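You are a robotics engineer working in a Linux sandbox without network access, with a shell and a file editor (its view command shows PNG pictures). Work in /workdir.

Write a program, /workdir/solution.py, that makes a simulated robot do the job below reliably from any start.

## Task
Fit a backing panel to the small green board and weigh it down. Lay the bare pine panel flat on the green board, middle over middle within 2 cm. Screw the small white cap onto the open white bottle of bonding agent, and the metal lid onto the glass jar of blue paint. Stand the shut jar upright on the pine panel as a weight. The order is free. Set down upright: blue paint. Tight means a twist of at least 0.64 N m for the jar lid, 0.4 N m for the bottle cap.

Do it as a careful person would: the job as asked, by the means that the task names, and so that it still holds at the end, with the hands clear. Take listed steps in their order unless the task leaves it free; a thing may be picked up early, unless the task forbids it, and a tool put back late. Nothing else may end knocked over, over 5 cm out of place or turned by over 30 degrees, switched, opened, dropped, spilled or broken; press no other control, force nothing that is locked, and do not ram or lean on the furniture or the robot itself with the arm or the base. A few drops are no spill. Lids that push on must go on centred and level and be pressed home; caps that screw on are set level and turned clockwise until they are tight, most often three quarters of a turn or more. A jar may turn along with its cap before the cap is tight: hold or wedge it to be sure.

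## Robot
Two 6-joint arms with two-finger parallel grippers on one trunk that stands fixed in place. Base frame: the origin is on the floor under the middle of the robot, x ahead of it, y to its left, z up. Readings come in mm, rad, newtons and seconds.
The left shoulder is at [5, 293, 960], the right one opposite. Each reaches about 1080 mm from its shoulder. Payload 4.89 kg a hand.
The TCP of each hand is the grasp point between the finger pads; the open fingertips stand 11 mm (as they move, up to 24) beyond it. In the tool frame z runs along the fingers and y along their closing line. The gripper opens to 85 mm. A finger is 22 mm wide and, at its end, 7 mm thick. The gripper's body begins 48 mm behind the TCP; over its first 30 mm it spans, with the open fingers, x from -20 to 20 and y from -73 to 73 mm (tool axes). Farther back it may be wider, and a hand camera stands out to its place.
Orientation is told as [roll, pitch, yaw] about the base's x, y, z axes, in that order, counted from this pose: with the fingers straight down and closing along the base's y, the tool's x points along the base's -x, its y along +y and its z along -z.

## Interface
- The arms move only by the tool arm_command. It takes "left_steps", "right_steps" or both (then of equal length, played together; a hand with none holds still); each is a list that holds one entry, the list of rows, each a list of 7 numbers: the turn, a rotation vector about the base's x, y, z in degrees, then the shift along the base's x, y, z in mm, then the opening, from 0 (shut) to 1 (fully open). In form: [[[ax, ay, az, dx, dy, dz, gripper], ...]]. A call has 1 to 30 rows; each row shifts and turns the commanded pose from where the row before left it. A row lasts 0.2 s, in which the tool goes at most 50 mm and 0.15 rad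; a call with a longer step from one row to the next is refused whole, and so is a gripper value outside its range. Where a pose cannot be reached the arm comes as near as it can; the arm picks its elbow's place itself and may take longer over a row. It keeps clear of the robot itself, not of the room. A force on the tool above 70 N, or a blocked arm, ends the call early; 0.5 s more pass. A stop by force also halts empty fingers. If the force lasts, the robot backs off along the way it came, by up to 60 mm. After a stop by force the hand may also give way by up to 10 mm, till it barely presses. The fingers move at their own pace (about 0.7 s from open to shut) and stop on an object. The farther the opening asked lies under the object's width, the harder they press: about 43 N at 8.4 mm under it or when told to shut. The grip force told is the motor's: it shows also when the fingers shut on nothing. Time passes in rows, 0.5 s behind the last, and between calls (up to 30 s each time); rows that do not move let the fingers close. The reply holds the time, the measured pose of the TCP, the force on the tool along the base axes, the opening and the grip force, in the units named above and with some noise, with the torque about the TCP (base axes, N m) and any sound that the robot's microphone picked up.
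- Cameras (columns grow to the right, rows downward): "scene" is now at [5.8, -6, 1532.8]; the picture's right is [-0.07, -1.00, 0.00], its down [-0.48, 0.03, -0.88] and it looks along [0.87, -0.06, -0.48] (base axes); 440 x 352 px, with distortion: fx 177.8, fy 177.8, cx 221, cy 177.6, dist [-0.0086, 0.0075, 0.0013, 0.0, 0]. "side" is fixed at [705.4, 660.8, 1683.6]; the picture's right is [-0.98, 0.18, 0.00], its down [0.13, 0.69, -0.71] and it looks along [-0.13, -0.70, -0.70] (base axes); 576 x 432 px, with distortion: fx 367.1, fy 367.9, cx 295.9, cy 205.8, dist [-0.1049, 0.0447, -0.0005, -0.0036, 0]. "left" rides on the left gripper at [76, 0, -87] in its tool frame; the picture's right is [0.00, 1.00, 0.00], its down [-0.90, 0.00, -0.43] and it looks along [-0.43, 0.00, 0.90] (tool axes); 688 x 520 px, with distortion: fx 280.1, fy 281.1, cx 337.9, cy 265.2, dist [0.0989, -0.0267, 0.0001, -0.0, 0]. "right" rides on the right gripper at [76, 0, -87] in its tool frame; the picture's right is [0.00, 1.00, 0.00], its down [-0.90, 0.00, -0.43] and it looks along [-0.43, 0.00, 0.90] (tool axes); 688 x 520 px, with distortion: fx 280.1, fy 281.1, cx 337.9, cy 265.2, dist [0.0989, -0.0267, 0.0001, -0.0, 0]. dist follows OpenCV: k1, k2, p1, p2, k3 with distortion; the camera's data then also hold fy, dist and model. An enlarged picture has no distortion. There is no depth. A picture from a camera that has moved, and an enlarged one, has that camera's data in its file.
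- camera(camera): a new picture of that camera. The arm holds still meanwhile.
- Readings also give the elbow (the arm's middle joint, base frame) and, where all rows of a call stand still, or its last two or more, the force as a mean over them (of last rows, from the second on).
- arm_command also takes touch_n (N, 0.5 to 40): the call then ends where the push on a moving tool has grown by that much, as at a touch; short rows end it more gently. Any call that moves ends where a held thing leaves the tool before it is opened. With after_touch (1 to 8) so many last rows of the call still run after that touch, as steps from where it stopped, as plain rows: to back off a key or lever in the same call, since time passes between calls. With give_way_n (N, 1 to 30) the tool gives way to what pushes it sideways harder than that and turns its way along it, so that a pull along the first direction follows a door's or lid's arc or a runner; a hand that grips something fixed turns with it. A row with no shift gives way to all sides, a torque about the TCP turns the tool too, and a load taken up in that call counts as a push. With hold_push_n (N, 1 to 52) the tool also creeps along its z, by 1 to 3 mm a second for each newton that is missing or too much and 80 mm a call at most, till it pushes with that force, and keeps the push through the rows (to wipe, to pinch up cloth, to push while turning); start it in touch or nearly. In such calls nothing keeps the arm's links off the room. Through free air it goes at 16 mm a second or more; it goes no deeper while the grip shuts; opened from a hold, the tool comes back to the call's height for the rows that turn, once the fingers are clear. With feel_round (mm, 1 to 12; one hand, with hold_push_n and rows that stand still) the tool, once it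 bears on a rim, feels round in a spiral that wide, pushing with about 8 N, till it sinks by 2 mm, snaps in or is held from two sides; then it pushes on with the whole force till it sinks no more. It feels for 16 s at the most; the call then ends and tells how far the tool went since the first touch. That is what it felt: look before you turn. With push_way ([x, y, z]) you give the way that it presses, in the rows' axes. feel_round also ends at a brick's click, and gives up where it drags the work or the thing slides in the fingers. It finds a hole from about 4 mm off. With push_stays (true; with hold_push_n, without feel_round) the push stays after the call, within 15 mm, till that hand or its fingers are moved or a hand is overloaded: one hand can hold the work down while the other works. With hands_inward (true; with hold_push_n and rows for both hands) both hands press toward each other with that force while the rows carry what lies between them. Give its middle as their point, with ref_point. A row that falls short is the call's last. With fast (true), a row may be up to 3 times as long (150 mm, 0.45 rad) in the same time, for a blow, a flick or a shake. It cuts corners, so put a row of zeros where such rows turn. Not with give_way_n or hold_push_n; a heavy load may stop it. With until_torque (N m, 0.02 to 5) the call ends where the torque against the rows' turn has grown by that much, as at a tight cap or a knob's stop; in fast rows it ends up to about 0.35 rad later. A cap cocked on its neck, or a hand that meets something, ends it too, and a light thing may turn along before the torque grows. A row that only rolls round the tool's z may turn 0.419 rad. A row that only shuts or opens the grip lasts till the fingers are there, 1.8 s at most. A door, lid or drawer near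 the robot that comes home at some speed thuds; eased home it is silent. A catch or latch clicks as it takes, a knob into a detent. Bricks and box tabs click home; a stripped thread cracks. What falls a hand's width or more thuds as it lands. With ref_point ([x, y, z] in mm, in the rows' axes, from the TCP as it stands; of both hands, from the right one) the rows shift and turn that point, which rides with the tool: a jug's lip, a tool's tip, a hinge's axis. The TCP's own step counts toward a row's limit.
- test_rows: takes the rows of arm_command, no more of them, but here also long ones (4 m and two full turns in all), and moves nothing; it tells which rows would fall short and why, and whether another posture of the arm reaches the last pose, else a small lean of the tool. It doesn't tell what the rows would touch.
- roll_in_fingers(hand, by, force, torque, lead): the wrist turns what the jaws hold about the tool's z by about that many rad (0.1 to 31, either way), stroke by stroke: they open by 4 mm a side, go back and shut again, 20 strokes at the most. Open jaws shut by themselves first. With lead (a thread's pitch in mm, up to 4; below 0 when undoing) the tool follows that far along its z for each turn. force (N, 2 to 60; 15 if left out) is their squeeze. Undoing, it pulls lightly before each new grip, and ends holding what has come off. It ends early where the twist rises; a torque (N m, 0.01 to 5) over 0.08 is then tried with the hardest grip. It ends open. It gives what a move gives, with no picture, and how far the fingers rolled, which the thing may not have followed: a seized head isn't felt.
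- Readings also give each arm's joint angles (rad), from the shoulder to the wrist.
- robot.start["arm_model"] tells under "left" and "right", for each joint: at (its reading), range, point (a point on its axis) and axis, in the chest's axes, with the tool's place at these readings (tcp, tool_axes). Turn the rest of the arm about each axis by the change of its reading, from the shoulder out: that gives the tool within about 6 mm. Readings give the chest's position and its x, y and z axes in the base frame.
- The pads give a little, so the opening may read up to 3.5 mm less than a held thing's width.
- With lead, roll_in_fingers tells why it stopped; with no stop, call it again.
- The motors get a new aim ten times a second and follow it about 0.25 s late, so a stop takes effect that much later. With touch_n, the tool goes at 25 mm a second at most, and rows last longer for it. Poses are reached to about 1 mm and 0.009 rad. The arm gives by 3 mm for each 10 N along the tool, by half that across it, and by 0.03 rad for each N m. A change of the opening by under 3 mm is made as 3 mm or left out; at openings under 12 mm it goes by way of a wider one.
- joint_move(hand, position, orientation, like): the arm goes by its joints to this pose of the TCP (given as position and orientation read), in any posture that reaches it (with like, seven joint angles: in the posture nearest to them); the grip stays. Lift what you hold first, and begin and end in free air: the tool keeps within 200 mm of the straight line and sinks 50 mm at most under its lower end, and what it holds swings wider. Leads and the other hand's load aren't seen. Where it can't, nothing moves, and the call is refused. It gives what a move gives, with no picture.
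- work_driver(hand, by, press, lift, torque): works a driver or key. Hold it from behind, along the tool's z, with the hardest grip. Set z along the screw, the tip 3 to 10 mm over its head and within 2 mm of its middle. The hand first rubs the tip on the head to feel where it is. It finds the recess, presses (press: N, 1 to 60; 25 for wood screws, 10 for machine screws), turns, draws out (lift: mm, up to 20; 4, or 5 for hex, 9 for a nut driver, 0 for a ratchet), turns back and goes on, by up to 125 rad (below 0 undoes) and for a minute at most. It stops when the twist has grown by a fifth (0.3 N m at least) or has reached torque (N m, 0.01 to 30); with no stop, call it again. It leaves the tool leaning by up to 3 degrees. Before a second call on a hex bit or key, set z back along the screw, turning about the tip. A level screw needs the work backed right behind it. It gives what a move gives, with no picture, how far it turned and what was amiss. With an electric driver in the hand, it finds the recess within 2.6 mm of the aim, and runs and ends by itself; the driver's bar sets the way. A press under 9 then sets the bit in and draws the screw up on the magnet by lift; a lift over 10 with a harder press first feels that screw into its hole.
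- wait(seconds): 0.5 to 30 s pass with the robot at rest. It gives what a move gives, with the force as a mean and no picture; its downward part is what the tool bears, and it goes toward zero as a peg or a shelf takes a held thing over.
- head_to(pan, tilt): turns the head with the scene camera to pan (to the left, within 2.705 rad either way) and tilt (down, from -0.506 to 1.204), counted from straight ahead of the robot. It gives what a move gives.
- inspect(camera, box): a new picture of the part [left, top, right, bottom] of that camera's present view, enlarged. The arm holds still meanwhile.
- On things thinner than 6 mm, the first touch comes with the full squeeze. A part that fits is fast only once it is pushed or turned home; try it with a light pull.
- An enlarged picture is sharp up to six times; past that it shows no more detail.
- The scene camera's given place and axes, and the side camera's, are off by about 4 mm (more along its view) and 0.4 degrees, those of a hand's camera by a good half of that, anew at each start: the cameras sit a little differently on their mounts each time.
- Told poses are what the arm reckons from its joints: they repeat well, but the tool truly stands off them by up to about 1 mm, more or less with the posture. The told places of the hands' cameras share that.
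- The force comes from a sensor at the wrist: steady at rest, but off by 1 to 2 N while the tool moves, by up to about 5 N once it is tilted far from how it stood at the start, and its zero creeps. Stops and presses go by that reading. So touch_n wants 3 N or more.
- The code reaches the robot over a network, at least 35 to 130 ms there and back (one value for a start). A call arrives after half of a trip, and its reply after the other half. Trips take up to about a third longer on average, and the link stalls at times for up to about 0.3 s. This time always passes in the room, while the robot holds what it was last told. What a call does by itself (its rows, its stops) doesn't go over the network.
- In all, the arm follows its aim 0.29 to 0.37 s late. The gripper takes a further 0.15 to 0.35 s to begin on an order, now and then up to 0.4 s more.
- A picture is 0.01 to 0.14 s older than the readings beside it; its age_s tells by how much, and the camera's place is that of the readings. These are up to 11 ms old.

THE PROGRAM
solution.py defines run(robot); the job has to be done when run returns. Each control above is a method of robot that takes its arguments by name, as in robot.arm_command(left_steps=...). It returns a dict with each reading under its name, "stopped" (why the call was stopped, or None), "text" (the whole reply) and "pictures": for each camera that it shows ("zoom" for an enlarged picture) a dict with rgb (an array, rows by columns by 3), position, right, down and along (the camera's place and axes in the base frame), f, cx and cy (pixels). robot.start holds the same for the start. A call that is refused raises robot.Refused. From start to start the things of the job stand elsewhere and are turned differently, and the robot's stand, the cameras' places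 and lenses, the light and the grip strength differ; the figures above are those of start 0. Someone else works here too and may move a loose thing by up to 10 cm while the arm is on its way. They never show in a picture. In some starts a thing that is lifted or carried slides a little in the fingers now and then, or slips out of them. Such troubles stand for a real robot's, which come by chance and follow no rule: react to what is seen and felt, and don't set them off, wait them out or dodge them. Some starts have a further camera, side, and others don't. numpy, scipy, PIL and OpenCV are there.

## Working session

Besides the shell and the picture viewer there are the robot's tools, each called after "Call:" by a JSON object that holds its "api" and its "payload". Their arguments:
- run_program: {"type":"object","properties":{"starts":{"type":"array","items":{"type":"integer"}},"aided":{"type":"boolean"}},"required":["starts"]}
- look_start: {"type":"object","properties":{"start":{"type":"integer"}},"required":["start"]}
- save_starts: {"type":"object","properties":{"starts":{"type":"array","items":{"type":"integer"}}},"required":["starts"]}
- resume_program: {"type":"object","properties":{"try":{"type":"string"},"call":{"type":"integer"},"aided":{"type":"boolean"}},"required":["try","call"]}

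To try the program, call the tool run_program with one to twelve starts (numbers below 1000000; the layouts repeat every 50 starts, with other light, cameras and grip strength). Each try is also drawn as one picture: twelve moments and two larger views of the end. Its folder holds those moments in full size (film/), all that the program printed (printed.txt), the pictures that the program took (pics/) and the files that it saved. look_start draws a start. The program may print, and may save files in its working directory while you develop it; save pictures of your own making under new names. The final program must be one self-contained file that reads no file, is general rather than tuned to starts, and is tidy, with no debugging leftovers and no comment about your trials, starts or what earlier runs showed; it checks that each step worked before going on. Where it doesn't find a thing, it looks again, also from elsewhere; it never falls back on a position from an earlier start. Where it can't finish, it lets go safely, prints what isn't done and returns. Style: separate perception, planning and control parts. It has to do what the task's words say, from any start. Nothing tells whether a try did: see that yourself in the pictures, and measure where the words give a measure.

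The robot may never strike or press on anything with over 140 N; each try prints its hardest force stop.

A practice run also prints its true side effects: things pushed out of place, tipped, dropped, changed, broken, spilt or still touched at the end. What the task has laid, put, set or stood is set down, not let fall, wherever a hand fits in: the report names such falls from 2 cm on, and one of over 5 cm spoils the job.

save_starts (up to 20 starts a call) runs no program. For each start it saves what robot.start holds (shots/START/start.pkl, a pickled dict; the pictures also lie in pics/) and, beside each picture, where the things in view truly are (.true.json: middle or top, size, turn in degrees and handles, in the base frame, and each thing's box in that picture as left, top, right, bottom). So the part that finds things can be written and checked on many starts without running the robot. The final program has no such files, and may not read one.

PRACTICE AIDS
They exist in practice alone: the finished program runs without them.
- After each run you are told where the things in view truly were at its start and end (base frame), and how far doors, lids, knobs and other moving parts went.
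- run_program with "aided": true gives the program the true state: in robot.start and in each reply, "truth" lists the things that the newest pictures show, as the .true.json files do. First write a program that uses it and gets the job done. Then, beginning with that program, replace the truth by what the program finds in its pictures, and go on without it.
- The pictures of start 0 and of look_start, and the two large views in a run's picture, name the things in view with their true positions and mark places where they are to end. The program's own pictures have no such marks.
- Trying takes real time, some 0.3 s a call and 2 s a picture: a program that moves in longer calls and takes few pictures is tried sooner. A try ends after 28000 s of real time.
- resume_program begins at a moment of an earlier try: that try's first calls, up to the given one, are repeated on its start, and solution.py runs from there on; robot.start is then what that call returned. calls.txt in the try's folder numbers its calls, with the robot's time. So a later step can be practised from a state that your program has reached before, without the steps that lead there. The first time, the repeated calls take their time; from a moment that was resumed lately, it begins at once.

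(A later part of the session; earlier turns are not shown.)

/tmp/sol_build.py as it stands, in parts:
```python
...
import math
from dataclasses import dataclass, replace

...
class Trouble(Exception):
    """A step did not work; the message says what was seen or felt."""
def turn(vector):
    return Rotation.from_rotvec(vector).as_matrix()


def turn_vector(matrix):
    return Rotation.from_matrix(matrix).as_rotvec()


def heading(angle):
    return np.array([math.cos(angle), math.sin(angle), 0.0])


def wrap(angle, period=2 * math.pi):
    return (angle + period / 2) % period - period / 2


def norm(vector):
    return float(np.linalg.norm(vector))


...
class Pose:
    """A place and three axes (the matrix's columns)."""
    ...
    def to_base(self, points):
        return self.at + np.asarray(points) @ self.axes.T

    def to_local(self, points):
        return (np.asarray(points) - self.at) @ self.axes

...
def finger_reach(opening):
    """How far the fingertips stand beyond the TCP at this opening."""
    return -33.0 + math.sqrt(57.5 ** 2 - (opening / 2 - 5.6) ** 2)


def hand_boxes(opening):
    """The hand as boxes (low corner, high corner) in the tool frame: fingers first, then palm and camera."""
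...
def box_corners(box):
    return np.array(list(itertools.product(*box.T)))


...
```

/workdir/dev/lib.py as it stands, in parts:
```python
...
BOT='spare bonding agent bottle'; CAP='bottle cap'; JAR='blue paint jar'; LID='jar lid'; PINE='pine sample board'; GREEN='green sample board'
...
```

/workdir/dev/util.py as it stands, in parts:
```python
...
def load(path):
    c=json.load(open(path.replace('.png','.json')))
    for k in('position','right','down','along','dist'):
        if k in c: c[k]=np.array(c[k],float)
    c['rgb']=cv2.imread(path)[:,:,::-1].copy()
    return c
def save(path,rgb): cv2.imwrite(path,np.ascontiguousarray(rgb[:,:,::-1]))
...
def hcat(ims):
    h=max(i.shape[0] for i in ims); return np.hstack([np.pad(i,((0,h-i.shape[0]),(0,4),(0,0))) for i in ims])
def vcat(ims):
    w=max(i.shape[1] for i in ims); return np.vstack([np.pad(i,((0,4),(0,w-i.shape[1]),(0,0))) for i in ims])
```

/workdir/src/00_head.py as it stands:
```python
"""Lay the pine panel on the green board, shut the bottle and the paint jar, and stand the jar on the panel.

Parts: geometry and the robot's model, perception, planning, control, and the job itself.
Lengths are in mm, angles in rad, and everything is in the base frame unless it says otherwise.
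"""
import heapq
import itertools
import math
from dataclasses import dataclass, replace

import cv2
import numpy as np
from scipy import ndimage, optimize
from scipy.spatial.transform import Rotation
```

```bash
cd /workdir; cat > src/20_view.py <<'E'
# ======================================================================================================
# Perception: pictures and their geometry
# ======================================================================================================

TOOL_FROM_CAMERA = Pose(np.array([0.0, 30.7, 111.5]), np.array([[0, 1, 0], [-0.903, 0, -0.43], [-0.43, 0, 0.903]]))


class Lens:
    """What is measured about one hand's camera: the error of its mount (shift, turn) and its tint on grey."""

    def __init__(self):
        self.error = np.zeros(6)
        self.tint = np.zeros(2)


def peak_offset(before, peak, after):
    """Where a parabola through three evenly spaced values peaks, in steps from the middle one."""
    return np.clip(0.5 * (after - before) / np.maximum(2 * peak - before - after, 1e-9), -1, 1)


def blur(image, sigma):
    return cv2.GaussianBlur(image, (0, 0), sigma)


def ramp(value, zero, one):
    return np.clip((value - zero) / (one - zero), 0, 1)


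class View:
    """One picture of a hand's camera."""

    def __init__(self, picture, opening, lens):
        self.rgb = np.asarray(picture["rgb"], np.float32)
        self.opening, self.lens = opening, lens
        axes = np.column_stack([picture["right"], picture["down"], picture["along"]])
        self.told = Pose(np.asarray(picture["position"], float), turn(turn_vector(axes)))
        self.tool = Pose(self.told.to_base(TOOL_FROM_CAMERA.at), self.told.axes @ TOOL_FROM_CAMERA.axes)
        self.focal = np.array([picture["f"], picture.get("fy", picture["f"])])
        self.centre = np.array([picture["cx"], picture["cy"]])
        self.dist = np.asarray(picture.get("dist", np.zeros(5)), float)
        self.clear = np.ones(self.rgb.shape[:2], np.float32)
        self.hide(self.tool, opening)

    @property
    def camera(self):
        return Pose(self.told.to_base(self.lens.error[:3]), self.told.axes @ turn(self.lens.error[3:]))

    def hide(self, tool, opening):
        """Mark the part of the picture that a hand at this pose covers."""
        for box in hand_boxes(opening)[:11]:
            corners = box_corners(box + [[-2], [2]])
            corners[:, 2] = np.maximum(corners[:, 2], -75)
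            outline = cv2.convexHull(self.project(tool.to_base(corners)).astype(np.int32))
            cv2.fillConvexPoly(self.clear, outline, 0.0)

    def project(self, points):
        local = self.camera.to_local(points)
        flat = np.clip(local[..., :2] / np.maximum(local[..., 2:], 1e-3), -1.4, 1.4)
        x, y = flat[..., 0], flat[..., 1]
        k1, k2, p1, p2, k3 = self.dist
        r2 = x * x + y * y
        gain = 1 + r2 * (k1 + r2 * (k2 + r2 * k3))
        bent = np.stack([x * gain + 2 * p1 * x * y + p2 * (r2 + 2 * x * x),
                         y * gain + p1 * (r2 + 2 * y * y) + 2 * p2 * x * y], -1)
        return bent * self.focal + self.centre

    def on_level(self, sights, level):
        """Where lines of sight, given in the camera's axes, meet a level plane."""
        camera = self.camera
        rays = sights @ camera.axes.T
        return camera.at + rays * ((level - camera.at[2]) / rays[:, 2:])

    @staticmethod
    def sample(image, pixels):
        """Values of a picture-sized array at pixels of any shape; zero outside of the picture."""
        flat = pixels.reshape(-1, 2).astype(np.float32)
        padded = np.pad(flat, ((0, 256 - len(flat) % 256), (0, 0))).reshape(-1, 256, 2)
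        values = cv2.remap(image, padded, None, cv2.INTER_LINEAR)
        return values.reshape(-1, *image.shape[2:])[:len(flat)].reshape(pixels.shape[:-1] + image.shape[2:])

    def sees(self, pixels):
        return self.sample(self.clear, pixels) > 0.99

    @cached_property
    def light(self):
        return np.log(self.rgb.mean(2) + 8)

    @cached_property
    def hue(self):
        """Red and blue against green, as logarithms."""
        channels = np.log(blur(self.rgb, 1.0) + 8)
        return channels[..., ::2] - channels[..., 1:2]

    def across(self, points, tangents):
        """Pixels of points on edges, and the unit directions across these edges in the picture."""
        pixels = self.project(points)
        along = self.project(points + 0.5 * tangents) - pixels
        along /= np.linalg.norm(along, axis=-1, keepdims=True) + 1e-9
        return pixels, np.stack([-along[..., 1], along[..., 0]], -1)

    def nearest_edges(self, points, tangents, reach):
        """For points on a model's edges: the strongest edge within reach (pixels), its normal and contrast."""
        pixels, normals = self.across(points, tangents)
        steps = np.arange(-reach - 1, reach + 1.01, 0.5)
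        lines = pixels[:, None] + normals[:, None] * steps[:, None]
        sideways = normals[:, None, ::-1] * [1, -1]
        profile = sum(self.sample(self.rgb, lines + k * sideways) for k in (-1, 0, 1)) / 3
        slope = np.linalg.norm(profile[:, 2:] - profile[:, :-2], axis=2)
        best = 1 + (slope * (1 - 0.5 * (steps[1:-1] / (reach + 1)) ** 2))[:, 1:-1].argmax(1)
        before, peak, after = (slope[np.arange(len(best)), best + k] for k in (-1, 0, 1))
        offset = steps[1 + best] + 0.5 * peak_offset(before, peak, after)
        contrast = peak / (profile.mean((1, 2)) + 10) * (peak >= np.maximum(before, after))
        return pixels + normals * offset[:, None], normals, contrast


class Grid:
    """Square cells over the part of the counter that the arms can reach."""
    LOW, HIGH = np.array([480.0, -640.0]), np.array([1100.0, 640.0])

    def __init__(self, cell):
        self.cell = cell
        xs, ys = (np.arange(a, b, cell) for a, b in zip(self.LOW, self.HIGH))
        self.xy = np.stack(np.meshgrid(xs, ys, indexing="ij"), -1)
        self.shape = self.xy.shape[:2]

    def points(self, level):
        return np.dstack([self.xy, np.full(self.shape, level)])

    def index(self, xy):
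        cells = np.rint((np.asarray(xy)[..., :2] - self.LOW) / self.cell).astype(int)
        return tuple(np.moveaxis(np.clip(cells, 0, np.array(self.shape) - 1), -1, 0))


E
sed -i 's/^from dataclasses import dataclass, replace/from dataclasses import dataclass, replace\nfrom functools import cached_property/' src/00_head.py
cat > src/21_calib.py <<'E'
# ======================================================================================================
# Perception: the counter's grain gives its height, the cameras' errors and the places where it is bare
# ======================================================================================================

GRAIN_GRID = Grid(1.5)
WORKTOP_HEIGHT = 910.0


def grain(view, level):
    """The fine pattern of the picture, laid out on a level plane, and where the view shows that plane."""
    pixels = view.project(GRAIN_GRID.points(level))
    grey = view.sample(view.light, pixels)
    seen = cv2.erode(view.sees(pixels).astype(np.uint8), np.ones((7, 7))) > 0
    return np.clip(blur(grey, 0.8) - blur(grey, 2.5), -0.04, 0.04) * seen, seen


def grain_matches(views, level):
    """Lines of sight to the same patches of counter: (first view, second view, sights in each)."""
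    half, search = 18, 12
    laid = [grain(view, level) for view in views]
    rows, columns = GRAIN_GRID.shape
    matches = []
    for a, b in itertools.combinations(range(len(views)), 2):
        shared = cv2.erode((laid[a][1] & laid[b][1]).astype(np.uint8), np.ones((2 * half, 2 * half)))
        wide = np.pad(laid[b][0], search)
        pairs = []
        for i, j in itertools.product(range(half, rows - half, 30), range(half, columns - half, 30)):
            if not shared[i, j]:
                continue
            fit = cv2.matchTemplate(wide[i - half:i + half + 2 * search, j - half:j + half + 2 * search],
                                    laid[a][0][i - half:i + half, j - half:j + half], cv2.TM_CCOEFF_NORMED)
            di, dj = np.unravel_index(fit.argmax(), fit.shape)
            if fit[di, dj] > 0.45 and 0 < di < 2 * search and 0 < dj < 2 * search:
                shift = np.array([di + peak_offset(*fit[di - 1:di + 2, dj]), dj + peak_offset(*fit[di, dj - 1:dj + 2])])
                here = GRAIN_GRID.xy[i, j]
                pairs.append([[*here, level], [*(here + (shift - search) * GRAIN_GRID.cell), level]])
        if len(pairs) >= 4:
            pairs = np.array(pairs)
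            matches.append((views[a], views[b],
                            views[a].camera.to_local(pairs[:, 0]), views[b].camera.to_local(pairs[:, 1])))
    return matches


def pad_edges(view):
    """Points and tangents of the finger pads' edges that stand dark against the scene."""
    tip = finger_reach(view.opening)
    points, tangents = [], []
    for y in (view.opening / 2, -view.opening / 2):
        points += [(x, y, tip) for x in np.linspace(-8, 7, 8)] + [(-11, y, tip - z) for z in np.linspace(4, 33, 12)]
        tangents += [(1, 0, 0)] * 8 + [(0, 0, 1)] * 12
    return view.tool.to_base(points), np.array(tangents) @ view.tool.axes.T


def calibrate(views, lenses):
    """Set the lenses so that all views agree on the counter and on their own fingers; return the counter's level."""
    matches = grain_matches(views, WORKTOP_HEIGHT)
    if sum(len(match[2]) for match in matches) < 60:
        raise Trouble("the cameras' pictures do not agree on the counter")
    pads = [pad_edges(view) for view in views]

    def errors(values):
        for lens, own in zip(lenses, values[1:].reshape(-1, 6)):
            lens.error = own / [1, 1, 1, 500, 500, 500]
        level = WORKTOP_HEIGHT + values[0]
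        on_counter = [(a.on_level(sight_a, level) - b.on_level(sight_b, level))[:, :2].ravel() / 1.5
                      for a, b, sight_a, sight_b in matches]
        on_pads = [((view.project(points) - found) * normals).sum(1) * (contrast > 0.15) / 0.3
                   for view, (points, _), (found, normals, contrast) in zip(views, pads, marks)]
        return np.concatenate(on_counter + on_pads + [values[1:] / 2])

    values = np.zeros(1 + 6 * len(lenses))
    for reach in (14, 5, 2.5):
        marks = [view.nearest_edges(*pad, reach) for view, pad in zip(views, pads)]
        values = optimize.least_squares(errors, values, loss="soft_l1").x
        errors(values)
    level = WORKTOP_HEIGHT + values[0]
    for lens in lenses:
        hues = [view.sample(view.hue, view.project(view.on_level(sights, level)))
                for a, b, *both in matches for view, sights in zip((a, b), both) if view.lens is lens]
        lens.tint = np.median(np.concatenate(hues), 0)
    return level


E
cat > dev/pl.py <<'E'
import sys,glob,pickle,time,types
sys.path.insert(0,'/workdir/dev')
def build(upto='99'):
    src=''.join(open(f).read() for f in sorted(glob.glob('/workdir/src/*.py')) if f.split('/')[-1][:2]<=upto)
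    m=types.ModuleType('sol'); sys.modules['sol']=m
    open('/tmp/sol_build.py','w').write(src)
    exec(compile(src,'/tmp/sol_build.py','exec'),m.__dict__); return m
from util import save,hcat,vcat,rpy2R,np,cv2,BOT,CAP,JAR,LID,PINE,GREEN
np.set_printoptions(precision=2,suppress=True,linewidth=180)
def survey(S,path,cal=True):
    D=pickle.load(open(path,'rb')); lenses={h:S.Lens() for h in S.HANDS}
    views=[S.View(L['pic'],L['op'],lenses[L['hand']]) for L in D['log']]
    level=S.calibrate(views,list(lenses.values())) if cal else 910
    return views,lenses,level,D['truth']
SURV=sorted(glob.glob('/workdir/runs/007_*/survey.pkl'))
E
cat > dev/c6.py <<'E'
from pl import *
S=build()
print(np.array([75.6,0,-87.5])+S.TOOL_FROM_CAMERA.axes.T@S.TOOL_FROM_CAMERA.at)
import collections
st=collections.defaultdict(list)
for f in SURV:
    t=time.time();views,L,level,T=survey(S,f); print(f[-21:-11],round(level,2),*[(l.error*[1,1,1,500,500,500],l.tint) for l in L.values()],round(time.time()-t,1))
    for v in views:
        def add(n,P):
            px=v.project(np.array(P,float))
            if v.sees(px).all(): st[n].append(np.r_[np.median(v.sample(v.hue,px),0)-v.lens.tint,np.median(v.sample(v.light,px))-np.median(v.light)])
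        for n,z,r in((GREEN,929,30),(PINE,1004,30),(LID,925,20),(CAP,926,6),(JAR,977,15),('sponge',942,20),('grey mixing cup',940,10)):
            if n in T: c=T[n]['centre']; add(n,[(c[0]+r*np.cos(a),c[1]+r*np.sin(a),z) for a in range(12)])
        c=np.array(T[BOT]['centre']); d=v.camera.at-c; a0=np.arctan2(d[1],d[0])
        for n,z in(('teal',989),('label',960),('white',999)): add(n,[(c[0]+29.5*np.cos(a0+a),c[1]+29.5*np.sin(a0+a),z) for a in np.linspace(-.6,.6,9)])
        c=np.array(T[JAR]['centre']); d=v.camera.at-c; a0=np.arctan2(d[1],d[0])
        add('jarside',[(c[0]+39*np.cos(a0+a),c[1]+39*np.sin(a0+a),922) for a in np.linspace(-.6,.6,9)])
        for y in(-100,100): add('counter',[(570+a,y+a,910) for a in range(-9,9)])
for n,a in st.items(): print(n.ljust(22),len(a),*np.percentile(a,[2,10,50,90,98],axis=0).T)
E
python dev/c6.py
```

```text
[-0.07  0.   -0.02]
007_start0 910.83 (array([ 1.79,  1.57,  6.05, -0.19, -1.04,  1.88]), array([-0.01,  0.03], dtype=float32)) (array([-0.15,  0.14, -1.02,  1.84,  1.23, -1.57]), array([0., 0.], dtype=float32)) 0.8
07_start51 909.86 (array([ 0.95, -0.55, -3.25,  0.4 , -0.47, -0.5 ]), array([ 0.03, -0.03], dtype=float32)) (array([-1.17,  0.39,  3.5 ,  1.43,  1.42, -0.15]), array([-0.  , -0.01], dtype=float32)) 0.9
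07_start52 909.81 (array([ 1.03, -0.98, -0.21, -2.46, -0.82, -0.15]), array([-0.01, -0.04], dtype=float32)) (array([ 0.16,  0.89,  0.84, -2.07, -0.05, -2.61]), array([-0.01, -0.03], dtype=float32)) 0.8
07_start54 910.62 (array([-0.46,  0.09,  2.11,  2.71,  2.29, -1.65]), array([-0.03,  0.  ], dtype=float32)) (array([-0.39, -3.2 , -0.7 , -0.78, -0.27,  2.63]), array([-0.04,  0.01], dtype=float32)) 0.8
07_start55 909.5 (array([ 1.34,  1.3 , -1.92,  2.31, -0.1 , -0.03]), array([ 0.05, -0.05], dtype=float32)) (array([0.35, 0.18, 1.12, 0.19, 0.41, 0.85]), array([ 0.06, -0.06], dtype=float32)) 0.8
07_start57 911.25 (array([-1.17,  2.96, -1.35, -0.74,  2.21, -0.88]), array([ 0.03, -0.01], dtype=float32)) (array([ 1.4 ,  1.35, -2.48,  1.09,  0.35, -2.56]), array([-0.01,  0.01], dtype=float32)) 0.7
07_start61 910.36 (array([ 1.13,  0.67, -4.56, -0.65, -0.65,  1.35]), array([ 0.01, -0.05], dtype=float32)) (array([ 0.15,  1.  , -3.15, -1.13,  1.42, -0.49]), array([-0.05, -0.01], dtype=float32)) 0.8
07_start62 911.08 (array([-0.03, -1.28,  2.57, -1.67, -0.06,  1.09]), array([-0.01, -0.02], dtype=float32)) (array([-1.9 , -0.49,  3.95, -1.98, -0.16,  0.23]), array([-0.04,  0.01], dtype=float32)) 0.7
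07_start63 910.82 (array([-0.09,  1.71, -1.84, -2.06,  0.29,  0.35]), array([ 0.02, -0.05], dtype=float32)) (array([-1.72, -0.13, -1.68,  1.1 ,  0.24, -1.22]), array([ 0.01, -0.06], dtype=float32)) 0.8
07_start64 909.45 (array([ 1.27, -0.16,  0.3 , -2.64, -0.37, -1.47]), array([0.02, 0.02], dtype=float32)) (array([ 0.74,  0.41,  3.77,  1.11,  1.66, -0.98]), array([-0.01,  0.03], dtype=float32)) 0.8
07_start67 910.37 (array([-0.11,  0.27, -1.66, -1.39, -0.99,  0.24]), array([0.03, 0.  ], dtype=float32)) (array([-0.28, -0.66,  3.21, -0.73, -0.22, -0.24]), array([-0.01, -0.04], dtype=float32)) 0.7
07_start68 910.32 (array([ 1.04,  2.12, -1.29,  0.55, -1.53,  3.19]), array([ 0.01, -0.05], dtype=float32)) (array([ 2.73, -0.25,  3.1 ,  0.49,  2.06, -2.85]), array([-0.  , -0.04], dtype=float32)) 0.7
green sample board     37 [-0.14 -0.13 -0.13 -0.12 -0.12] [-0.22 -0.22 -0.21 -0.2  -0.2 ] [-0.12 -0.05  0.05  0.11  0.14]
jar lid                48 [-0.02 -0.01 -0.    0.03  0.03] [-0.08 -0.07 -0.05 -0.02  0.02] [-0.11 -0.1  -0.    0.71  0.85]
bottle cap             69 [-0.05 -0.01 -0.01 -0.    0.  ] [-0.    0.02  0.02  0.03  0.04] [0.24 0.34 0.52 0.67 0.72]
sponge                 24 [-0.39 -0.36 -0.32 -0.26 -0.25] [-0.35 -0.34 -0.32 -0.27 -0.27] [-0.62 -0.59 -0.57 -0.55 -0.52]
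grey mixing cup        51 [-0.28 -0.27 -0.15 -0.04 -0.04] [0.04 0.04 0.14 0.21 0.22] [-0.65 -0.63 -0.55 -0.13 -0.08]
teal                   45 [-0.23 -0.2  -0.15 -0.09 -0.07] [0.04 0.05 0.06 0.08 0.08] [-0.47 -0.33 -0.16  0.06  0.34]
label                  48 [-0.04 -0.04 -0.03 -0.    0.  ] [0.03 0.05 0.07 0.08 0.09] [-0.18 -0.02  0.23  0.37  0.41]
white                  43 [-0.05 -0.05 -0.04 -0.02 -0.02] [0.02 0.02 0.04 0.05 0.05] [0.11 0.17 0.33 0.5  0.54]
jarside                62 [-0.34 -0.33 -0.29 -0.18 -0.04] [0.03 0.09 0.15 0.17 0.18] [-0.62 -0.48 -0.36 -0.28  0.2 ]
counter                96 [-0.02 -0.01 -0.    0.01  0.14] [-0.26 -0.    0.    0.02  0.03] [-0.15 -0.08  0.12  0.44  0.51]
pine sample board      36 [0.14 0.14 0.15 0.16 0.17] [-0.31 -0.31 -0.3  -0.28 -0.27] [-0.02 -0.01  0.22  0.3   0.33]
blue paint jar         46 [-0.37 -0.35 -0.3  -0.26 -0.25] [0.13 0.14 0.16 0.21 0.23] [-0.38 -0.29 -0.19 -0.07 -0.02]
```

```bash
cd /workdir; cat > src/15_things.py <<'E'
# ======================================================================================================
# The things of the job
# ======================================================================================================

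@dataclass(frozen=True)
class Round:
    """A round thing. Heights count from its foot."""
    name: str
    steps: tuple    # (radius, top height) of stacked cylinders that enclose it
    rims: tuple     # (radius, height) of circles that show whole from above
    bands: tuple    # (radius, height) of circles that show on the near side only
    flanks: tuple   # (radius, low, high) of straight walls
    yaws = (0.0,)

    @property
    def radius(self):
        return self.steps[0][0]

    @property
    def height(self):
        return self.steps[-1][1]

    def distance(self, points):
        out, up = np.hypot(points[..., 0], points[..., 1]), points[..., 2]
        return np.min([box_distance(out - radius, up - top) for radius, top in self.steps], 0)

    def skin(self):
        lows = [0.0] + [top for _, top in self.steps]
        return np.concatenate([circle(radius, z, 16)[0] for (radius, top), low in zip(self.steps, lows)
                               for z in (low, top)])

    def edges(self, eye):
        """Points and tangents of the edges that an eye sees."""
        parts = [circle(radius, z, 40) for radius, z in self.rims if eye[2] > z + 30]
        far = math.hypot(eye[0], eye[1])
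        for radius, z in self.bands:
            points, tangents = circle(radius, z, 40)
            sight = eye - points
            near = (sight[:, :2] * points[:, :2]).sum(1) > 0.12 * radius * np.linalg.norm(sight, axis=1)
            parts.append((points[near], tangents[near]))
        for (radius, low, high), way in itertools.product(self.flanks, (1, -1)):
            if far > 1.3 * radius:
                foot = radius * heading(math.atan2(eye[1], eye[0]) + way * math.acos(radius / far))
                parts.append(segment(foot + UP * low, foot + UP * high, int((high - low) / 5) + 2))
        return tuple(np.concatenate(part) for part in zip(*parts))


@dataclass(frozen=True)
class Board:
    name: str
    length: float = 160.0
    width: float = 89.0
    height: float = 19.0
    yaws = tuple(np.radians(np.arange(-90, 90, 10)))

    @property
    def radius(self):
        return math.hypot(self.length, self.width) / 2

    def distance(self, points):
        beyond = np.abs(points[..., :2]) - [self.length / 2, self.width / 2]
        return box_distance(box_distance(beyond[..., 0], beyond[..., 1]), points[..., 2] - self.height)

    def skin(self):
        top = self.edges(UP * 1e3)[0][::2]
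        return np.concatenate([top, top * [1, 1, 0]])

    def edges(self, eye):
        corners = np.array([[1, 1, 2], [-1, 1, 2], [-1, -1, 2], [1, -1, 2]]) * [self.length, self.width, self.height] / 2
        parts = [segment(a, b, int(norm(b - a) / 7)) for a, b in zip(corners, np.roll(corners, 1, 0))]
        return tuple(np.concatenate(part) for part in zip(*parts))


def box_distance(a, b):
    """Signed distance from a corner's inside, given how far a point lies beyond each of its two faces."""
    return np.hypot(np.maximum(a, 0), np.maximum(b, 0)) + np.minimum(np.maximum(a, b), 0)


def circle(radius, z, count):
    angles = np.arange(count) * 2 * math.pi / count
    cos, sin, flat = np.cos(angles), np.sin(angles), np.zeros(count)
    return np.column_stack([radius * cos, radius * sin, flat + z]), np.column_stack([-sin, cos, flat])


def segment(a, b, count):
    shares = (np.arange(count)[:, None] + 0.5) / count
    return a + (b - a) * shares, np.tile((b - a) / norm(b - a), (count, 1))


PANEL = Board("pine panel")
BOARD = Board("green board")
CAP = Round("bottle cap", ((15, 16),), ((14.5, 16),), ((15, 0.5),), ((15, 1, 14),))
LID = Round("jar lid", ((37, 15),), ((35.5, 15),), ((37, 0.5),), ())
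BOTTLE = Round("bottle", ((29.5, 100), (24, 108), (15, 117), (12.2, 133)), ((10.6, 133),),
               ((29.5, 20), (29.5, 26), (29.5, 76), (29.5, 82)), ((29.5, 5, 92), (12.2, 119, 132)))
JAR = Round("paint jar", ((41, 74), (38, 88), (34.3, 103)), ((38.5, 67), (37.3, 86.5)),
            ((38.5, 4),), ((38.5, 6, 65),))
SHUT_BOTTLE = replace(BOTTLE, steps=BOTTLE.steps[:3] + ((15, 138),), rims=((14.5, 138),), flanks=BOTTLE.flanks[:1])
SHUT_JAR = replace(JAR, steps=JAR.steps[:2] + ((37, 106.5),), rims=((35.5, 106.5),))


@dataclass(frozen=True)
class Thing:
    """A shape that stands with the middle of its foot at a place."""
    shape: object
    at: np.ndarray
    yaw: float = 0.0

    @property
    def pose(self):
        return Pose(self.at, turn(UP * self.yaw))

    def distance(self, points):
        return self.shape.distance(self.pose.to_local(points))

    def edges(self, eye):
        pose = self.pose
        points, tangents = self.shape.edges(pose.to_local(eye))
        return pose.to_base(points), tangents @ pose.axes.T


E
cat > src/22_find.py <<'E'
# ======================================================================================================
# Perception: finding things, first roughly by their colour, then exactly by their edges
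# ======================================================================================================

SEARCH_GRID = Grid(3.0)


def likeness(view, hue, spread):
    return np.exp(-0.5 * (((view.hue - view.lens.tint - hue) / spread) ** 2).sum(2)).astype(np.float32)


def whiteness(view):
    return view.light - 2 * ramp(1 - likeness(view, (-0.02, 0.03), 0.1), 0.2, 1)


def smoothness(view):
    detail = blur(np.abs(view.light - blur(view.light, 2.0)), 1.5)
    return -np.log(np.minimum(detail, 0.05) + 0.004) - 2 * ramp(1 - likeness(view, (0, -0.04), 0.1), 0.2, 1)


# For each thing: what tells it from its surroundings, and the heights at which to look for that.
CUES = {
    PANEL.name: (lambda view: likeness(view, (0.15, -0.30), 0.08), (19,)),
    BOARD.name: (lambda view: likeness(view, (-0.13, -0.21), 0.06), (19,)),
    JAR.name: (lambda view: likeness(view, (-0.32, 0.17), 0.12), (5, 35, 65)),
    BOTTLE.name: (lambda view: whiteness(view) + likeness(view, (-0.17, 0.06), 0.05), (5, 50, 95)),
    CAP.name: (whiteness, (16,)),
    LID.name: (smoothness, (15,)),
}


def rough_places(shape, views, foot, count, near=None, within=math.inf):
    """The places where the shape's cue best fills its outline and not its surroundings: (score, thing)."""
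    cue, heights = CUES[shape.name]
    total, seen = np.zeros((2, *SEARCH_GRID.shape), np.float32)
    for view in views:
        values = cue(view)
        for height in heights:
            pixels = view.project(SEARCH_GRID.points(foot + height))
            sees = view.sees(pixels)
            total += (view.sample(values, pixels) - np.median(values)) * sees
            seen += sees
    mean, seen = total / np.maximum(seen, 1), np.minimum(seen, 1)
    span = np.arange(-int(shape.radius / 3) - 5, int(shape.radius / 3) + 6) * SEARCH_GRID.cell
    around = np.stack(np.meshgrid(span, span, -1e3, indexing="ij"), -1)[:, :, 0]

    def average(stencil):
        kernel = (stencil / stencil.sum()).astype(np.float32)
        return cv2.filter2D(mean, -1, kernel) / np.maximum(cv2.filter2D(seen, -1, kernel), 0.6)

    distances = [Thing(shape, np.zeros(3), yaw).distance(around) for yaw in shape.yaws]
    scores = np.array([average(gap < -2) - average((gap > 2) & (gap < 14)) for gap in distances])
    best = scores.max(0)
    if near is not None:
        best[np.linalg.norm(SEARCH_GRID.xy - near[:2], axis=2) > within] = -9
    peaks = np.argwhere((best == ndimage.maximum_filter(best, 9)) & (best > 0.05))
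    peaks = sorted(map(tuple, peaks), key=lambda cell: -best[cell])[:count]
    return [(best[cell], Thing(shape, np.array([*SEARCH_GRID.xy[cell], foot]), shape.yaws[scores[:, cell[0], cell[1]].argmax()]))
            for cell in peaks]


E
cat > dev/f1.py <<'E'
from pl import *
S=build()
SH={PINE:S.PANEL,GREEN:S.BOARD,JAR:S.JAR,BOT:S.BOTTLE,CAP:S.CAP,LID:S.LID}
for f in SURV:
    views,L,level,T=survey(S,f); out=[]; t=time.time()
    for n,sh in SH.items():
        c=np.array(T[n]['centre']); foot=T[n]['foot_top_z'][0]
        R=S.rough_places(sh,views,foot,8)
        d=[np.hypot(*(r[1].at-c)[:2]) for r in R]; k=int(np.argmin(d))
        out.append(f"{sh.name[-6:]} #{k} d{d[k]:.0f} {R[k][0]:.2f}/{max([0]+[r[0] for r,e in zip(R,d) if e>40]):.2f}")
    print(f[-21:-11],' | '.join(out),round(time.time()-t,1))
E
python dev/f1.py
```

```text
007_start0  panel #0 d1 0.94/0.40 |  board #0 d1 0.96/0.39 | nt jar #0 d3 0.45/0.21 | bottle #6 d303 0.35/0.57 | le cap #2 d400 0.72/0.81 | ar lid #0 d6 0.88/0.78 1.4
07_start51  panel #0 d4 0.89/0.07 |  board #0 d1 0.91/0.11 | nt jar #0 d3 0.41/0.19 | bottle #7 d297 0.32/0.58 | le cap #7 d261 0.64/0.85 | ar lid #0 d6 0.83/0.79 1.4
07_start52  panel #0 d2 0.91/0.07 |  board #0 d1 0.95/0.39 | nt jar #0 d4 0.49/0.20 | bottle #0 d255 0.52/0.52 | le cap #7 d353 0.64/0.75 | ar lid #1 d6 0.74/0.79 1.5
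07_start54  panel #0 d1 0.90/0.05 |  board #0 d1 0.97/0.08 | nt jar #0 d2 0.46/0.20 | bottle #3 d5 0.44/0.51 | le cap #1 d412 0.97/1.12 | ar lid #0 d4 0.98/0.72 1.4
07_start55  panel #0 d4 0.92/0.07 |  board #0 d2 0.93/0.39 | nt jar #0 d4 0.40/0.20 | bottle #6 d264 0.35/0.58 | le cap #7 d372 0.63/0.79 | ar lid #1 d6 0.74/0.85 1.4
07_start57  panel #0 d2 0.92/0.08 |  board #0 d1 0.94/0.08 | nt jar #0 d6 0.38/0.18 | bottle #0 d332 0.60/0.60 | le cap #0 d410 0.83/0.83 | ar lid #0 d6 0.71/0.65 1.4
07_start61  panel #0 d2 0.92/0.42 |  board #0 d1 0.96/0.07 | nt jar #0 d5 0.33/0.19 | bottle #6 d381 0.38/0.51 | le cap #1 d279 0.89/0.98 | ar lid #1 d6 0.77/0.87 1.4
07_start62  panel #0 d2 0.91/0.42 |  board #0 d2 0.96/0.08 | nt jar #0 d3 0.49/0.20 | bottle #6 d247 0.36/0.60 | le cap #5 d453 0.71/0.94 | ar lid #0 d6 0.92/0.68 1.4
07_start63  panel #0 d2 0.92/0.08 |  board #0 d2 0.95/0.39 | nt jar #0 d4 0.40/0.19 | bottle #7 d165 0.33/0.54 | le cap #6 d341 0.70/0.93 | ar lid #0 d6 0.93/0.78 1.5
07_start64  panel #0 d2 0.92/0.42 |  board #0 d1 0.97/0.10 | nt jar #0 d2 0.44/0.19 | bottle #4 d211 0.38/0.52 | le cap #1 d412 0.97/1.00 | ar lid #0 d6 0.91/0.72 1.4
07_start67  panel #0 d1 0.94/0.07 |  board #0 d2 0.97/0.40 | nt jar #0 d1 0.45/0.21 | bottle #4 d3 0.39/0.52 | le cap #7 d353 0.66/0.94 | ar lid #0 d3 0.87/0.86 1.4
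07_start68  panel #0 d2 0.92/0.07 |  board #0 d2 0.95/0.39 | nt jar #0 d3 0.51/0.19 | bottle #5 d16 0.38/0.54 | le cap #5 d341 0.72/0.90 | ar lid #0 d6 0.74/0.68 1.4
```

```bash
cd /workdir; cat > dev/f2.py <<'E'
from pl import *
S=build()
views,L,level,T=survey(S,SURV[int(sys.argv[1])])
ims=[]
for sh in (S.BOTTLE,S.CAP,S.LID):
    cue,hs=S.CUES[sh.name]; A=[]
    for v in views:
        val=cue(v)
        for h in hs:
            px=v.project(S.SEARCH_GRID.points(910+h)); a=v.sample(val,px)-np.median(val); a[~v.sees(px)]=np.nan; A.append(a)
    import warnings; warnings.simplefilter('ignore')
    row=[np.nan_to_num(f(np.array(A),0)) for f in (np.nanmean,np.nanmin)]
    ims.append(hcat([cv2.resize(np.dstack([np.clip(128+r*100,0,255).astype(np.uint8)]*3)[::-1,::-1],None,fx=1.6,fy=1.6) for r in row]))
save('view/a.png',vcat(ims))
E
python dev/f2.py 1
```

```text
(no output)
```

View /workdir/view/a.png

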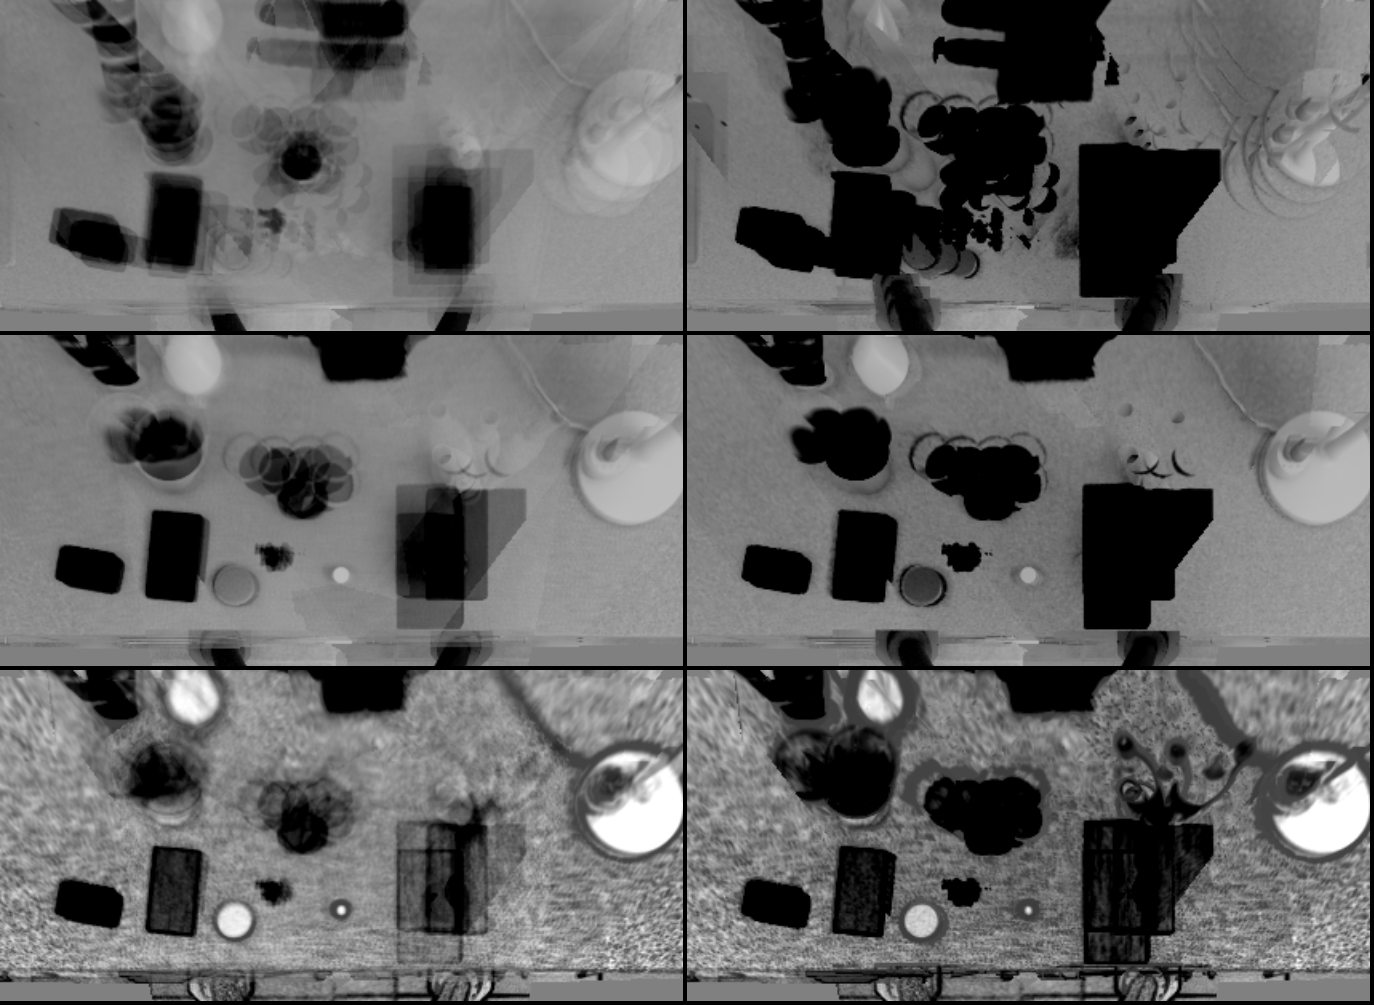

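```bash
cd /workdir; python - <<'E'
s=open('src/22_find.py').read()
a=s.index('def whiteness'); b=s.index('def rough_places')
s=s[:a]+'''def whiteness(view):
    around = cv2.medianBlur(cv2.resize((view.light * 40).astype(np.uint8), None, fx=0.125, fy=0.125), 21)
    brighter = view.light - cv2.resize(around, view.light.shape[::-1]) / np.float32(40)
    return ramp(brighter, 0.05, 0.4) * likeness(view, (-0.015, 0.03), 0.08)


def smoothness(view):
    detail = blur(np.abs(blur(view.light, 0.7) - blur(view.light, 2.0)), 1.5)
    return ramp(detail / np.median(detail[view.clear > 0]), 0.8, 0.35) * likeness(view, (0, -0.04), 0.08)


def bottle_colours(view):
    label = np.maximum(likeness(view, (-0.04, 0.06), 0.03), likeness(view, (-0.17, 0.06), 0.05))
    return 0.7 * label + 0.3 * whiteness(view)


# For each thing: what tells it from its surroundings, and the heights at which to look for that.
CUES = {
    PANEL.name: (lambda view: likeness(view, (0.15, -0.30), 0.08), (19,)),
    BOARD.name: (lambda view: likeness(view, (-0.13, -0.21), 0.06), (19,)),
    JAR.name: (lambda view: likeness(view, (-0.32, 0.17), 0.12), (5, 35, 65)),
    BOTTLE.name: (bottle_colours, (5, 50, 95)),
    CAP.name: (whiteness, (16,)),
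    LID.name: (smoothness, (15,)),
}


'''+s[b:]
s=s.replace("(view.sample(values, pixels) - np.median(values)) * sees","view.sample(values, pixels) * sees")
open('src/22_find.py','w').write(s)
E
python dev/f1.py
```

```text
007_start0  panel #0 d1 0.94/0.40 |  board #0 d1 0.96/0.39 | nt jar #0 d3 0.45/0.21 | bottle #0 d6 0.29/0.20 | le cap #0 d3 0.88/0.36 | ar lid #0 d4 0.65/0.40 1.4
07_start51  panel #0 d4 0.89/0.07 |  board #0 d1 0.91/0.11 | nt jar #0 d3 0.41/0.19 | bottle #0 d4 0.29/0.26 | le cap #0 d2 0.92/0.35 | ar lid #0 d4 0.62/0.37 1.4
07_start52  panel #0 d2 0.91/0.07 |  board #0 d1 0.95/0.39 | nt jar #0 d4 0.49/0.20 | bottle #0 d4 0.34/0.25 | le cap #0 d2 0.90/0.35 | ar lid #0 d3 0.60/0.39 1.3
07_start54  panel #0 d1 0.90/0.05 |  board #0 d1 0.97/0.08 | nt jar #0 d2 0.46/0.20 | bottle #0 d6 0.35/0.24 | le cap #0 d1 0.79/0.40 | ar lid #0 d3 0.61/0.38 1.3
07_start55  panel #0 d4 0.92/0.07 |  board #0 d2 0.93/0.39 | nt jar #0 d4 0.40/0.20 | bottle #0 d6 0.33/0.22 | le cap #0 d2 0.87/0.36 | ar lid #0 d6 0.52/0.36 1.3
07_start57  panel #0 d2 0.92/0.08 |  board #0 d1 0.94/0.08 | nt jar #0 d6 0.38/0.18 | bottle #0 d5 0.29/0.23 | le cap #0 d1 0.82/0.35 | ar lid #0 d3 0.54/0.40 1.3
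07_start61  panel #0 d2 0.92/0.42 |  board #0 d1 0.96/0.07 | nt jar #0 d5 0.33/0.19 | bottle #0 d3 0.35/0.21 | le cap #0 d1 0.81/0.35 | ar lid #0 d3 0.58/0.39 1.3
07_start62  panel #0 d2 0.91/0.42 |  board #0 d2 0.96/0.08 | nt jar #0 d3 0.49/0.20 | bottle #0 d4 0.34/0.23 | le cap #0 d1 0.69/0.35 | ar lid #0 d4 0.59/0.38 1.4
07_start63  panel #0 d2 0.92/0.08 |  board #0 d2 0.95/0.39 | nt jar #0 d4 0.40/0.19 | bottle #0 d4 0.34/0.20 | le cap #0 d1 0.88/0.38 | ar lid #0 d6 0.57/0.36 1.4
07_start64  panel #0 d2 0.92/0.42 |  board #0 d1 0.97/0.10 | nt jar #0 d2 0.44/0.19 | bottle #0 d5 0.28/0.21 | le cap #0 d2 0.87/0.37 | ar lid #0 d3 0.66/0.41 1.4
07_start67  panel #0 d1 0.94/0.07 |  board #0 d2 0.97/0.40 | nt jar #0 d1 0.45/0.21 | bottle #0 d5 0.34/0.21 | le cap #0 d2 0.84/0.39 | ar lid #0 d4 0.64/0.39 1.4
07_start68  panel #0 d2 0.92/0.07 |  board #0 d2 0.95/0.39 | nt jar #0 d3 0.51/0.19 | bottle #0 d4 0.30/0.21 | le cap #0 d2 0.90/0.36 | ar lid #0 d3 0.53/0.36 1.4
```

```bash
cd /workdir; python - <<'E'
s=open('src/20_view.py').read()
s=s.replace('''    def across(self''','''    @cached_property
    def grain(self):
        """Which way the picture's edges run: cosine and sine of twice their normal's angle, faded where weak."""
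        colours = np.log(blur(self.rgb, 0.7) + 8)
        dx, dy = (cv2.Sobel(colours, -1, *order, scale=0.125) for order in ((1, 0), (0, 1)))
        xx, yy, xy = (blur((a * b).mean(2), 1.0) for a, b in ((dx, dx), (dy, dy), (dx, dy)))
        return np.dstack([xx - yy, 2 * xy]) / (xx + yy + 0.025 ** 2)[..., None]

    def runs_along(self, pixels, normals):
        """Near 1 where the picture has an edge with this normal, near 0 on random or empty ground."""
        twice = np.stack([normals[..., 0] ** 2 - normals[..., 1] ** 2, 2 * normals[..., 0] * normals[..., 1]], -1)
        return (self.sample(self.edge_ways, pixels) * twice).sum(-1)

    def across(self''').replace("def grain(self)","def edge_ways(self)")
open('src/20_view.py','w').write(s)
s=open('src/15_things.py').read()
s=s.replace('''        parts = [segment(a, b, int(norm(b - a) / 7)) for a, b in zip(corners, np.roll(corners, 1, 0))]
''','''        sides = list(zip(corners, np.roll(corners, 1, 0)))
        sides += [(a * [1, 1, 0], b * [1, 1, 0]) for a, b in sides if np.cross(b - a, eye - a)[2] > 30 * norm(b - a)]
        parts = [segment(a, b, int(norm(b - a) / 7)) for a, b in sides]
''')
open('src/15_things.py','w').write(s)
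E
cat >> src/22_find.py <<'E'
def seen_edges(thing, views):
    """For each view, the thing's edge points that it shows: (view, points, tangents)."""
    for view in views:
        points, tangents = thing.edges(view.camera.at)
        seen = view.sees(view.project(points))
        if seen.sum() >= 8:
            yield view, points[seen], tangents[seen]


def snap(thing, views, span):
    """Slide the thing on its level, by span at the most, to where its edges best meet those of the pictures."""
    steps = np.linspace(-span, span, 25)
    shifts = np.stack(np.meshgrid(steps, steps, 0.0), -1).reshape(-1, 3)
    best = (-math.inf, thing)
    for twist in np.radians([-4, -2, 0, 2, 4]) if isinstance(thing.shape, Board) else [0.0]:
        trial = replace(thing, yaw=thing.yaw + twist)
        score = np.zeros(len(shifts))
        for view, points, tangents in seen_edges(trial, views):
            normals = view.across(points, tangents)[1]
            score += view.runs_along(view.project(points + shifts[:, None]), normals).sum(1)
        if score.max() > best[0]:
            best = (score.max(), replace(trial, at=trial.at + shifts[score.argmax()]))
    return best[1]


def fit(thing, views, height_doubt):
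    """Least-squares fit of the thing's place and turn to the nearest edges in the pictures."""
    for reach in (3.5, 2.0):
        marks = [(view, thing.pose.to_local(points), *view.nearest_edges(points, tangents, reach))
                 for view, points, tangents in seen_edges(thing, views)]

        def moved(step):
            return Thing(thing.shape, thing.at + step[:3], thing.yaw + step[3] / 80 * isinstance(thing.shape, Board))

        def errors(step):
            pose = moved(step).pose
            across = [((view.project(pose.to_base(points)) - found) * normals).sum(1) * ramp(contrast, 0.05, 0.2) / 0.5
                      for view, points, found, normals, contrast in marks]
            return np.concatenate(across + [step / [5, 5, height_doubt, 5]])

        thing = moved(optimize.least_squares(errors, np.zeros(4), loss="soft_l1").x)
    return thing


def support(thing, views):
    """How well the pictures show the thing's edges where it is held to be: about 0 for chance, 1 at best."""
    shown = [view.runs_along(*view.across(points, tangents)) for view, points, tangents in seen_edges(thing, views)]
    wanted = 0.6 * len(thing.edges(views[0].camera.at)[0])
    return sum(map(np.sum, shown)) / max(sum(map(len, shown)), wanted)


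E
cat > dev/f3.py <<'E'
from pl import *
import collections
S=build()
SH={PINE:S.PANEL,GREEN:S.BOARD,JAR:S.JAR,BOT:S.BOTTLE,CAP:S.CAP,LID:S.LID}
E=collections.defaultdict(list)
for f in SURV:
    views,L,level,T=survey(S,f); out=[]; t=time.time()
    for n,sh in SH.items():
        c=np.array(T[n]['centre']); foot=T[n]['foot_top_z'][0]-910+level
        R=S.rough_places(sh,views,foot,4)
        F=[S.fit(S.snap(r[1],views,12),views,.3) for r in R]; sup=[S.support(x,views) for x in F]
        d=[np.hypot(*(x.at-c)[:2]) for x in F]; k=int(np.argmin(d))
        out.append(f"{sh.name[-6:]} {(F[k].at-c)[0]:4.1f},{(F[k].at-c)[1]:4.1f} {sup[k]:.2f}/{max([0]+[r for r,e in zip(sup,d) if e>20]):.2f}")
        E[n].append(np.r_[(F[k].at-c)[:2],F[k].at[2]-foot,np.degrees(S.wrap(F[k].yaw-np.radians(T[n]['yaw']),np.pi))*(n in(PINE,GREEN))])
    print(f[-21:-11],' | '.join(out),round(time.time()-t,1))
for n in E: print(n,np.mean(E[n],0),np.std(E[n],0))
E
python dev/f3.py
```

```text
007_start0  panel  0.4,-1.2 0.82/0.31 |  board -0.5,-1.2 0.72/0.33 | nt jar  0.1, 0.9 0.58/0.30 | bottle -0.4,-1.0 0.78/0.14 | le cap -0.2,-1.1 0.79/0.30 | ar lid -0.7,-0.7 0.82/0.31 2.7
07_start51  panel -0.6,-0.2 0.79/0.21 |  board  0.2,-0.4 0.73/0.31 | nt jar -0.2,-0.7 0.62/0.26 | bottle -1.2,-0.5 0.64/0.12 | le cap -0.6,-0.1 0.76/0.27 | ar lid -0.8,-0.1 0.77/0.30 2.5
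07_start52  panel -0.1, 0.5 0.80/0.14 |  board -0.2,-0.0 0.74/0.30 | nt jar -0.4, 0.7 0.55/0.27 | bottle -0.3, 0.5 0.76/0.11 | le cap -0.4, 0.6 0.76/0.27 | ar lid -1.0, 0.4 0.78/0.30 2.6
07_start54  panel -0.1, 0.7 0.79/0.10 |  board  1.1,-0.8 0.78/0.32 | nt jar  0.6, 0.5 0.66/0.30 | bottle -0.6,-0.5 0.71/0.11 | le cap  0.1, 0.3 0.65/0.19 | ar lid  0.2,-0.2 0.73/0.31 2.4
07_start55  panel -0.6,-0.8 0.82/0.19 |  board  0.4,-0.2 0.80/0.34 | nt jar -0.4,-0.8 0.65/0.27 | bottle -1.6,-0.9 0.78/0.09 | le cap -0.1,-0.6 0.78/0.33 | ar lid -0.5,-0.4 0.81/0.31 2.5
07_start57  panel  0.3,-0.1 0.82/0.26 |  board  0.4,-0.5 0.69/0.39 | nt jar -0.1,-2.1 0.57/0.28 | bottle -0.1,-0.1 0.77/0.20 | le cap  0.4, 0.0 0.79/0.21 | ar lid  0.1, 0.1 0.80/0.37 2.6
07_start61  panel  0.3,-0.3 0.79/0.27 |  board  0.1,-0.7 0.74/0.31 | nt jar -2.8,-1.0 0.62/0.29 | bottle -0.1,-0.4 0.72/0.11 | le cap  0.0,-0.3 0.67/0.28 | ar lid -0.7,-0.3 0.78/0.31 2.4
07_start62  panel  0.1,-0.2 0.78/0.27 |  board  1.0,-1.4 0.74/0.31 | nt jar  0.3,-0.6 0.60/0.27 | bottle  0.2,-0.5 0.77/0.12 | le cap  0.4,-0.5 0.57/0.21 | ar lid  0.3,-0.7 0.80/0.31 2.3
07_start63  panel  0.3, 0.0 0.83/0.21 |  board  0.3,-1.5 0.75/0.38 | nt jar -0.2,-1.4 0.64/0.28 | bottle -0.6, 0.4 0.66/0.14 | le cap  0.1,-0.4 0.83/0.23 | ar lid -0.1,-0.7 0.81/0.34 2.6
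07_start64  panel  0.2,-1.5 0.81/0.29 |  board  0.3,-0.5 0.76/0.32 | nt jar  0.6,-0.4 0.58/0.28 | bottle -0.0,-0.8 0.78/0.13 | le cap -0.0,-0.8 0.77/0.24 | ar lid -0.4,-0.6 0.81/0.32 2.5
07_start67  panel -0.2,-0.4 0.82/0.18 |  board -0.4,-0.8 0.74/0.36 | nt jar -0.4,-0.5 0.65/0.29 | bottle -0.5,-0.0 0.80/0.14 | le cap -0.5,-0.2 0.74/0.30 | ar lid -1.3,-0.2 0.81/0.32 2.5
07_start68  panel  0.1,-0.5 0.83/0.23 |  board -0.5,-0.6 0.75/0.36 | nt jar  0.9,-0.1 0.63/0.29 | bottle -1.1,-0.1 0.75/0.18 | le cap -0.5,-0.4 0.80/0.21 | ar lid -1.0,-0.2 0.80/0.33 2.3
pine sample board [-0.01 -0.33 -0.4  -0.01] [0.32 0.6  0.23 0.08]
green sample board [ 0.18 -0.72 -0.62 -0.07] [0.49 0.44 0.46 0.25]
blue paint jar [-0.17 -0.47  0.24  0.  ] [0.88 0.83 0.37 0.  ]
spare bonding agent bottle [-0.52 -0.32  0.63  0.  ] [0.5  0.47 0.62 0.  ]
bottle cap [-0.1  -0.29 -0.48  0.  ] [0.31 0.44 0.21 0.  ]
jar lid [-0.49 -0.3  -0.11  0.  ] [0.5  0.33 0.36 0.  ]
```

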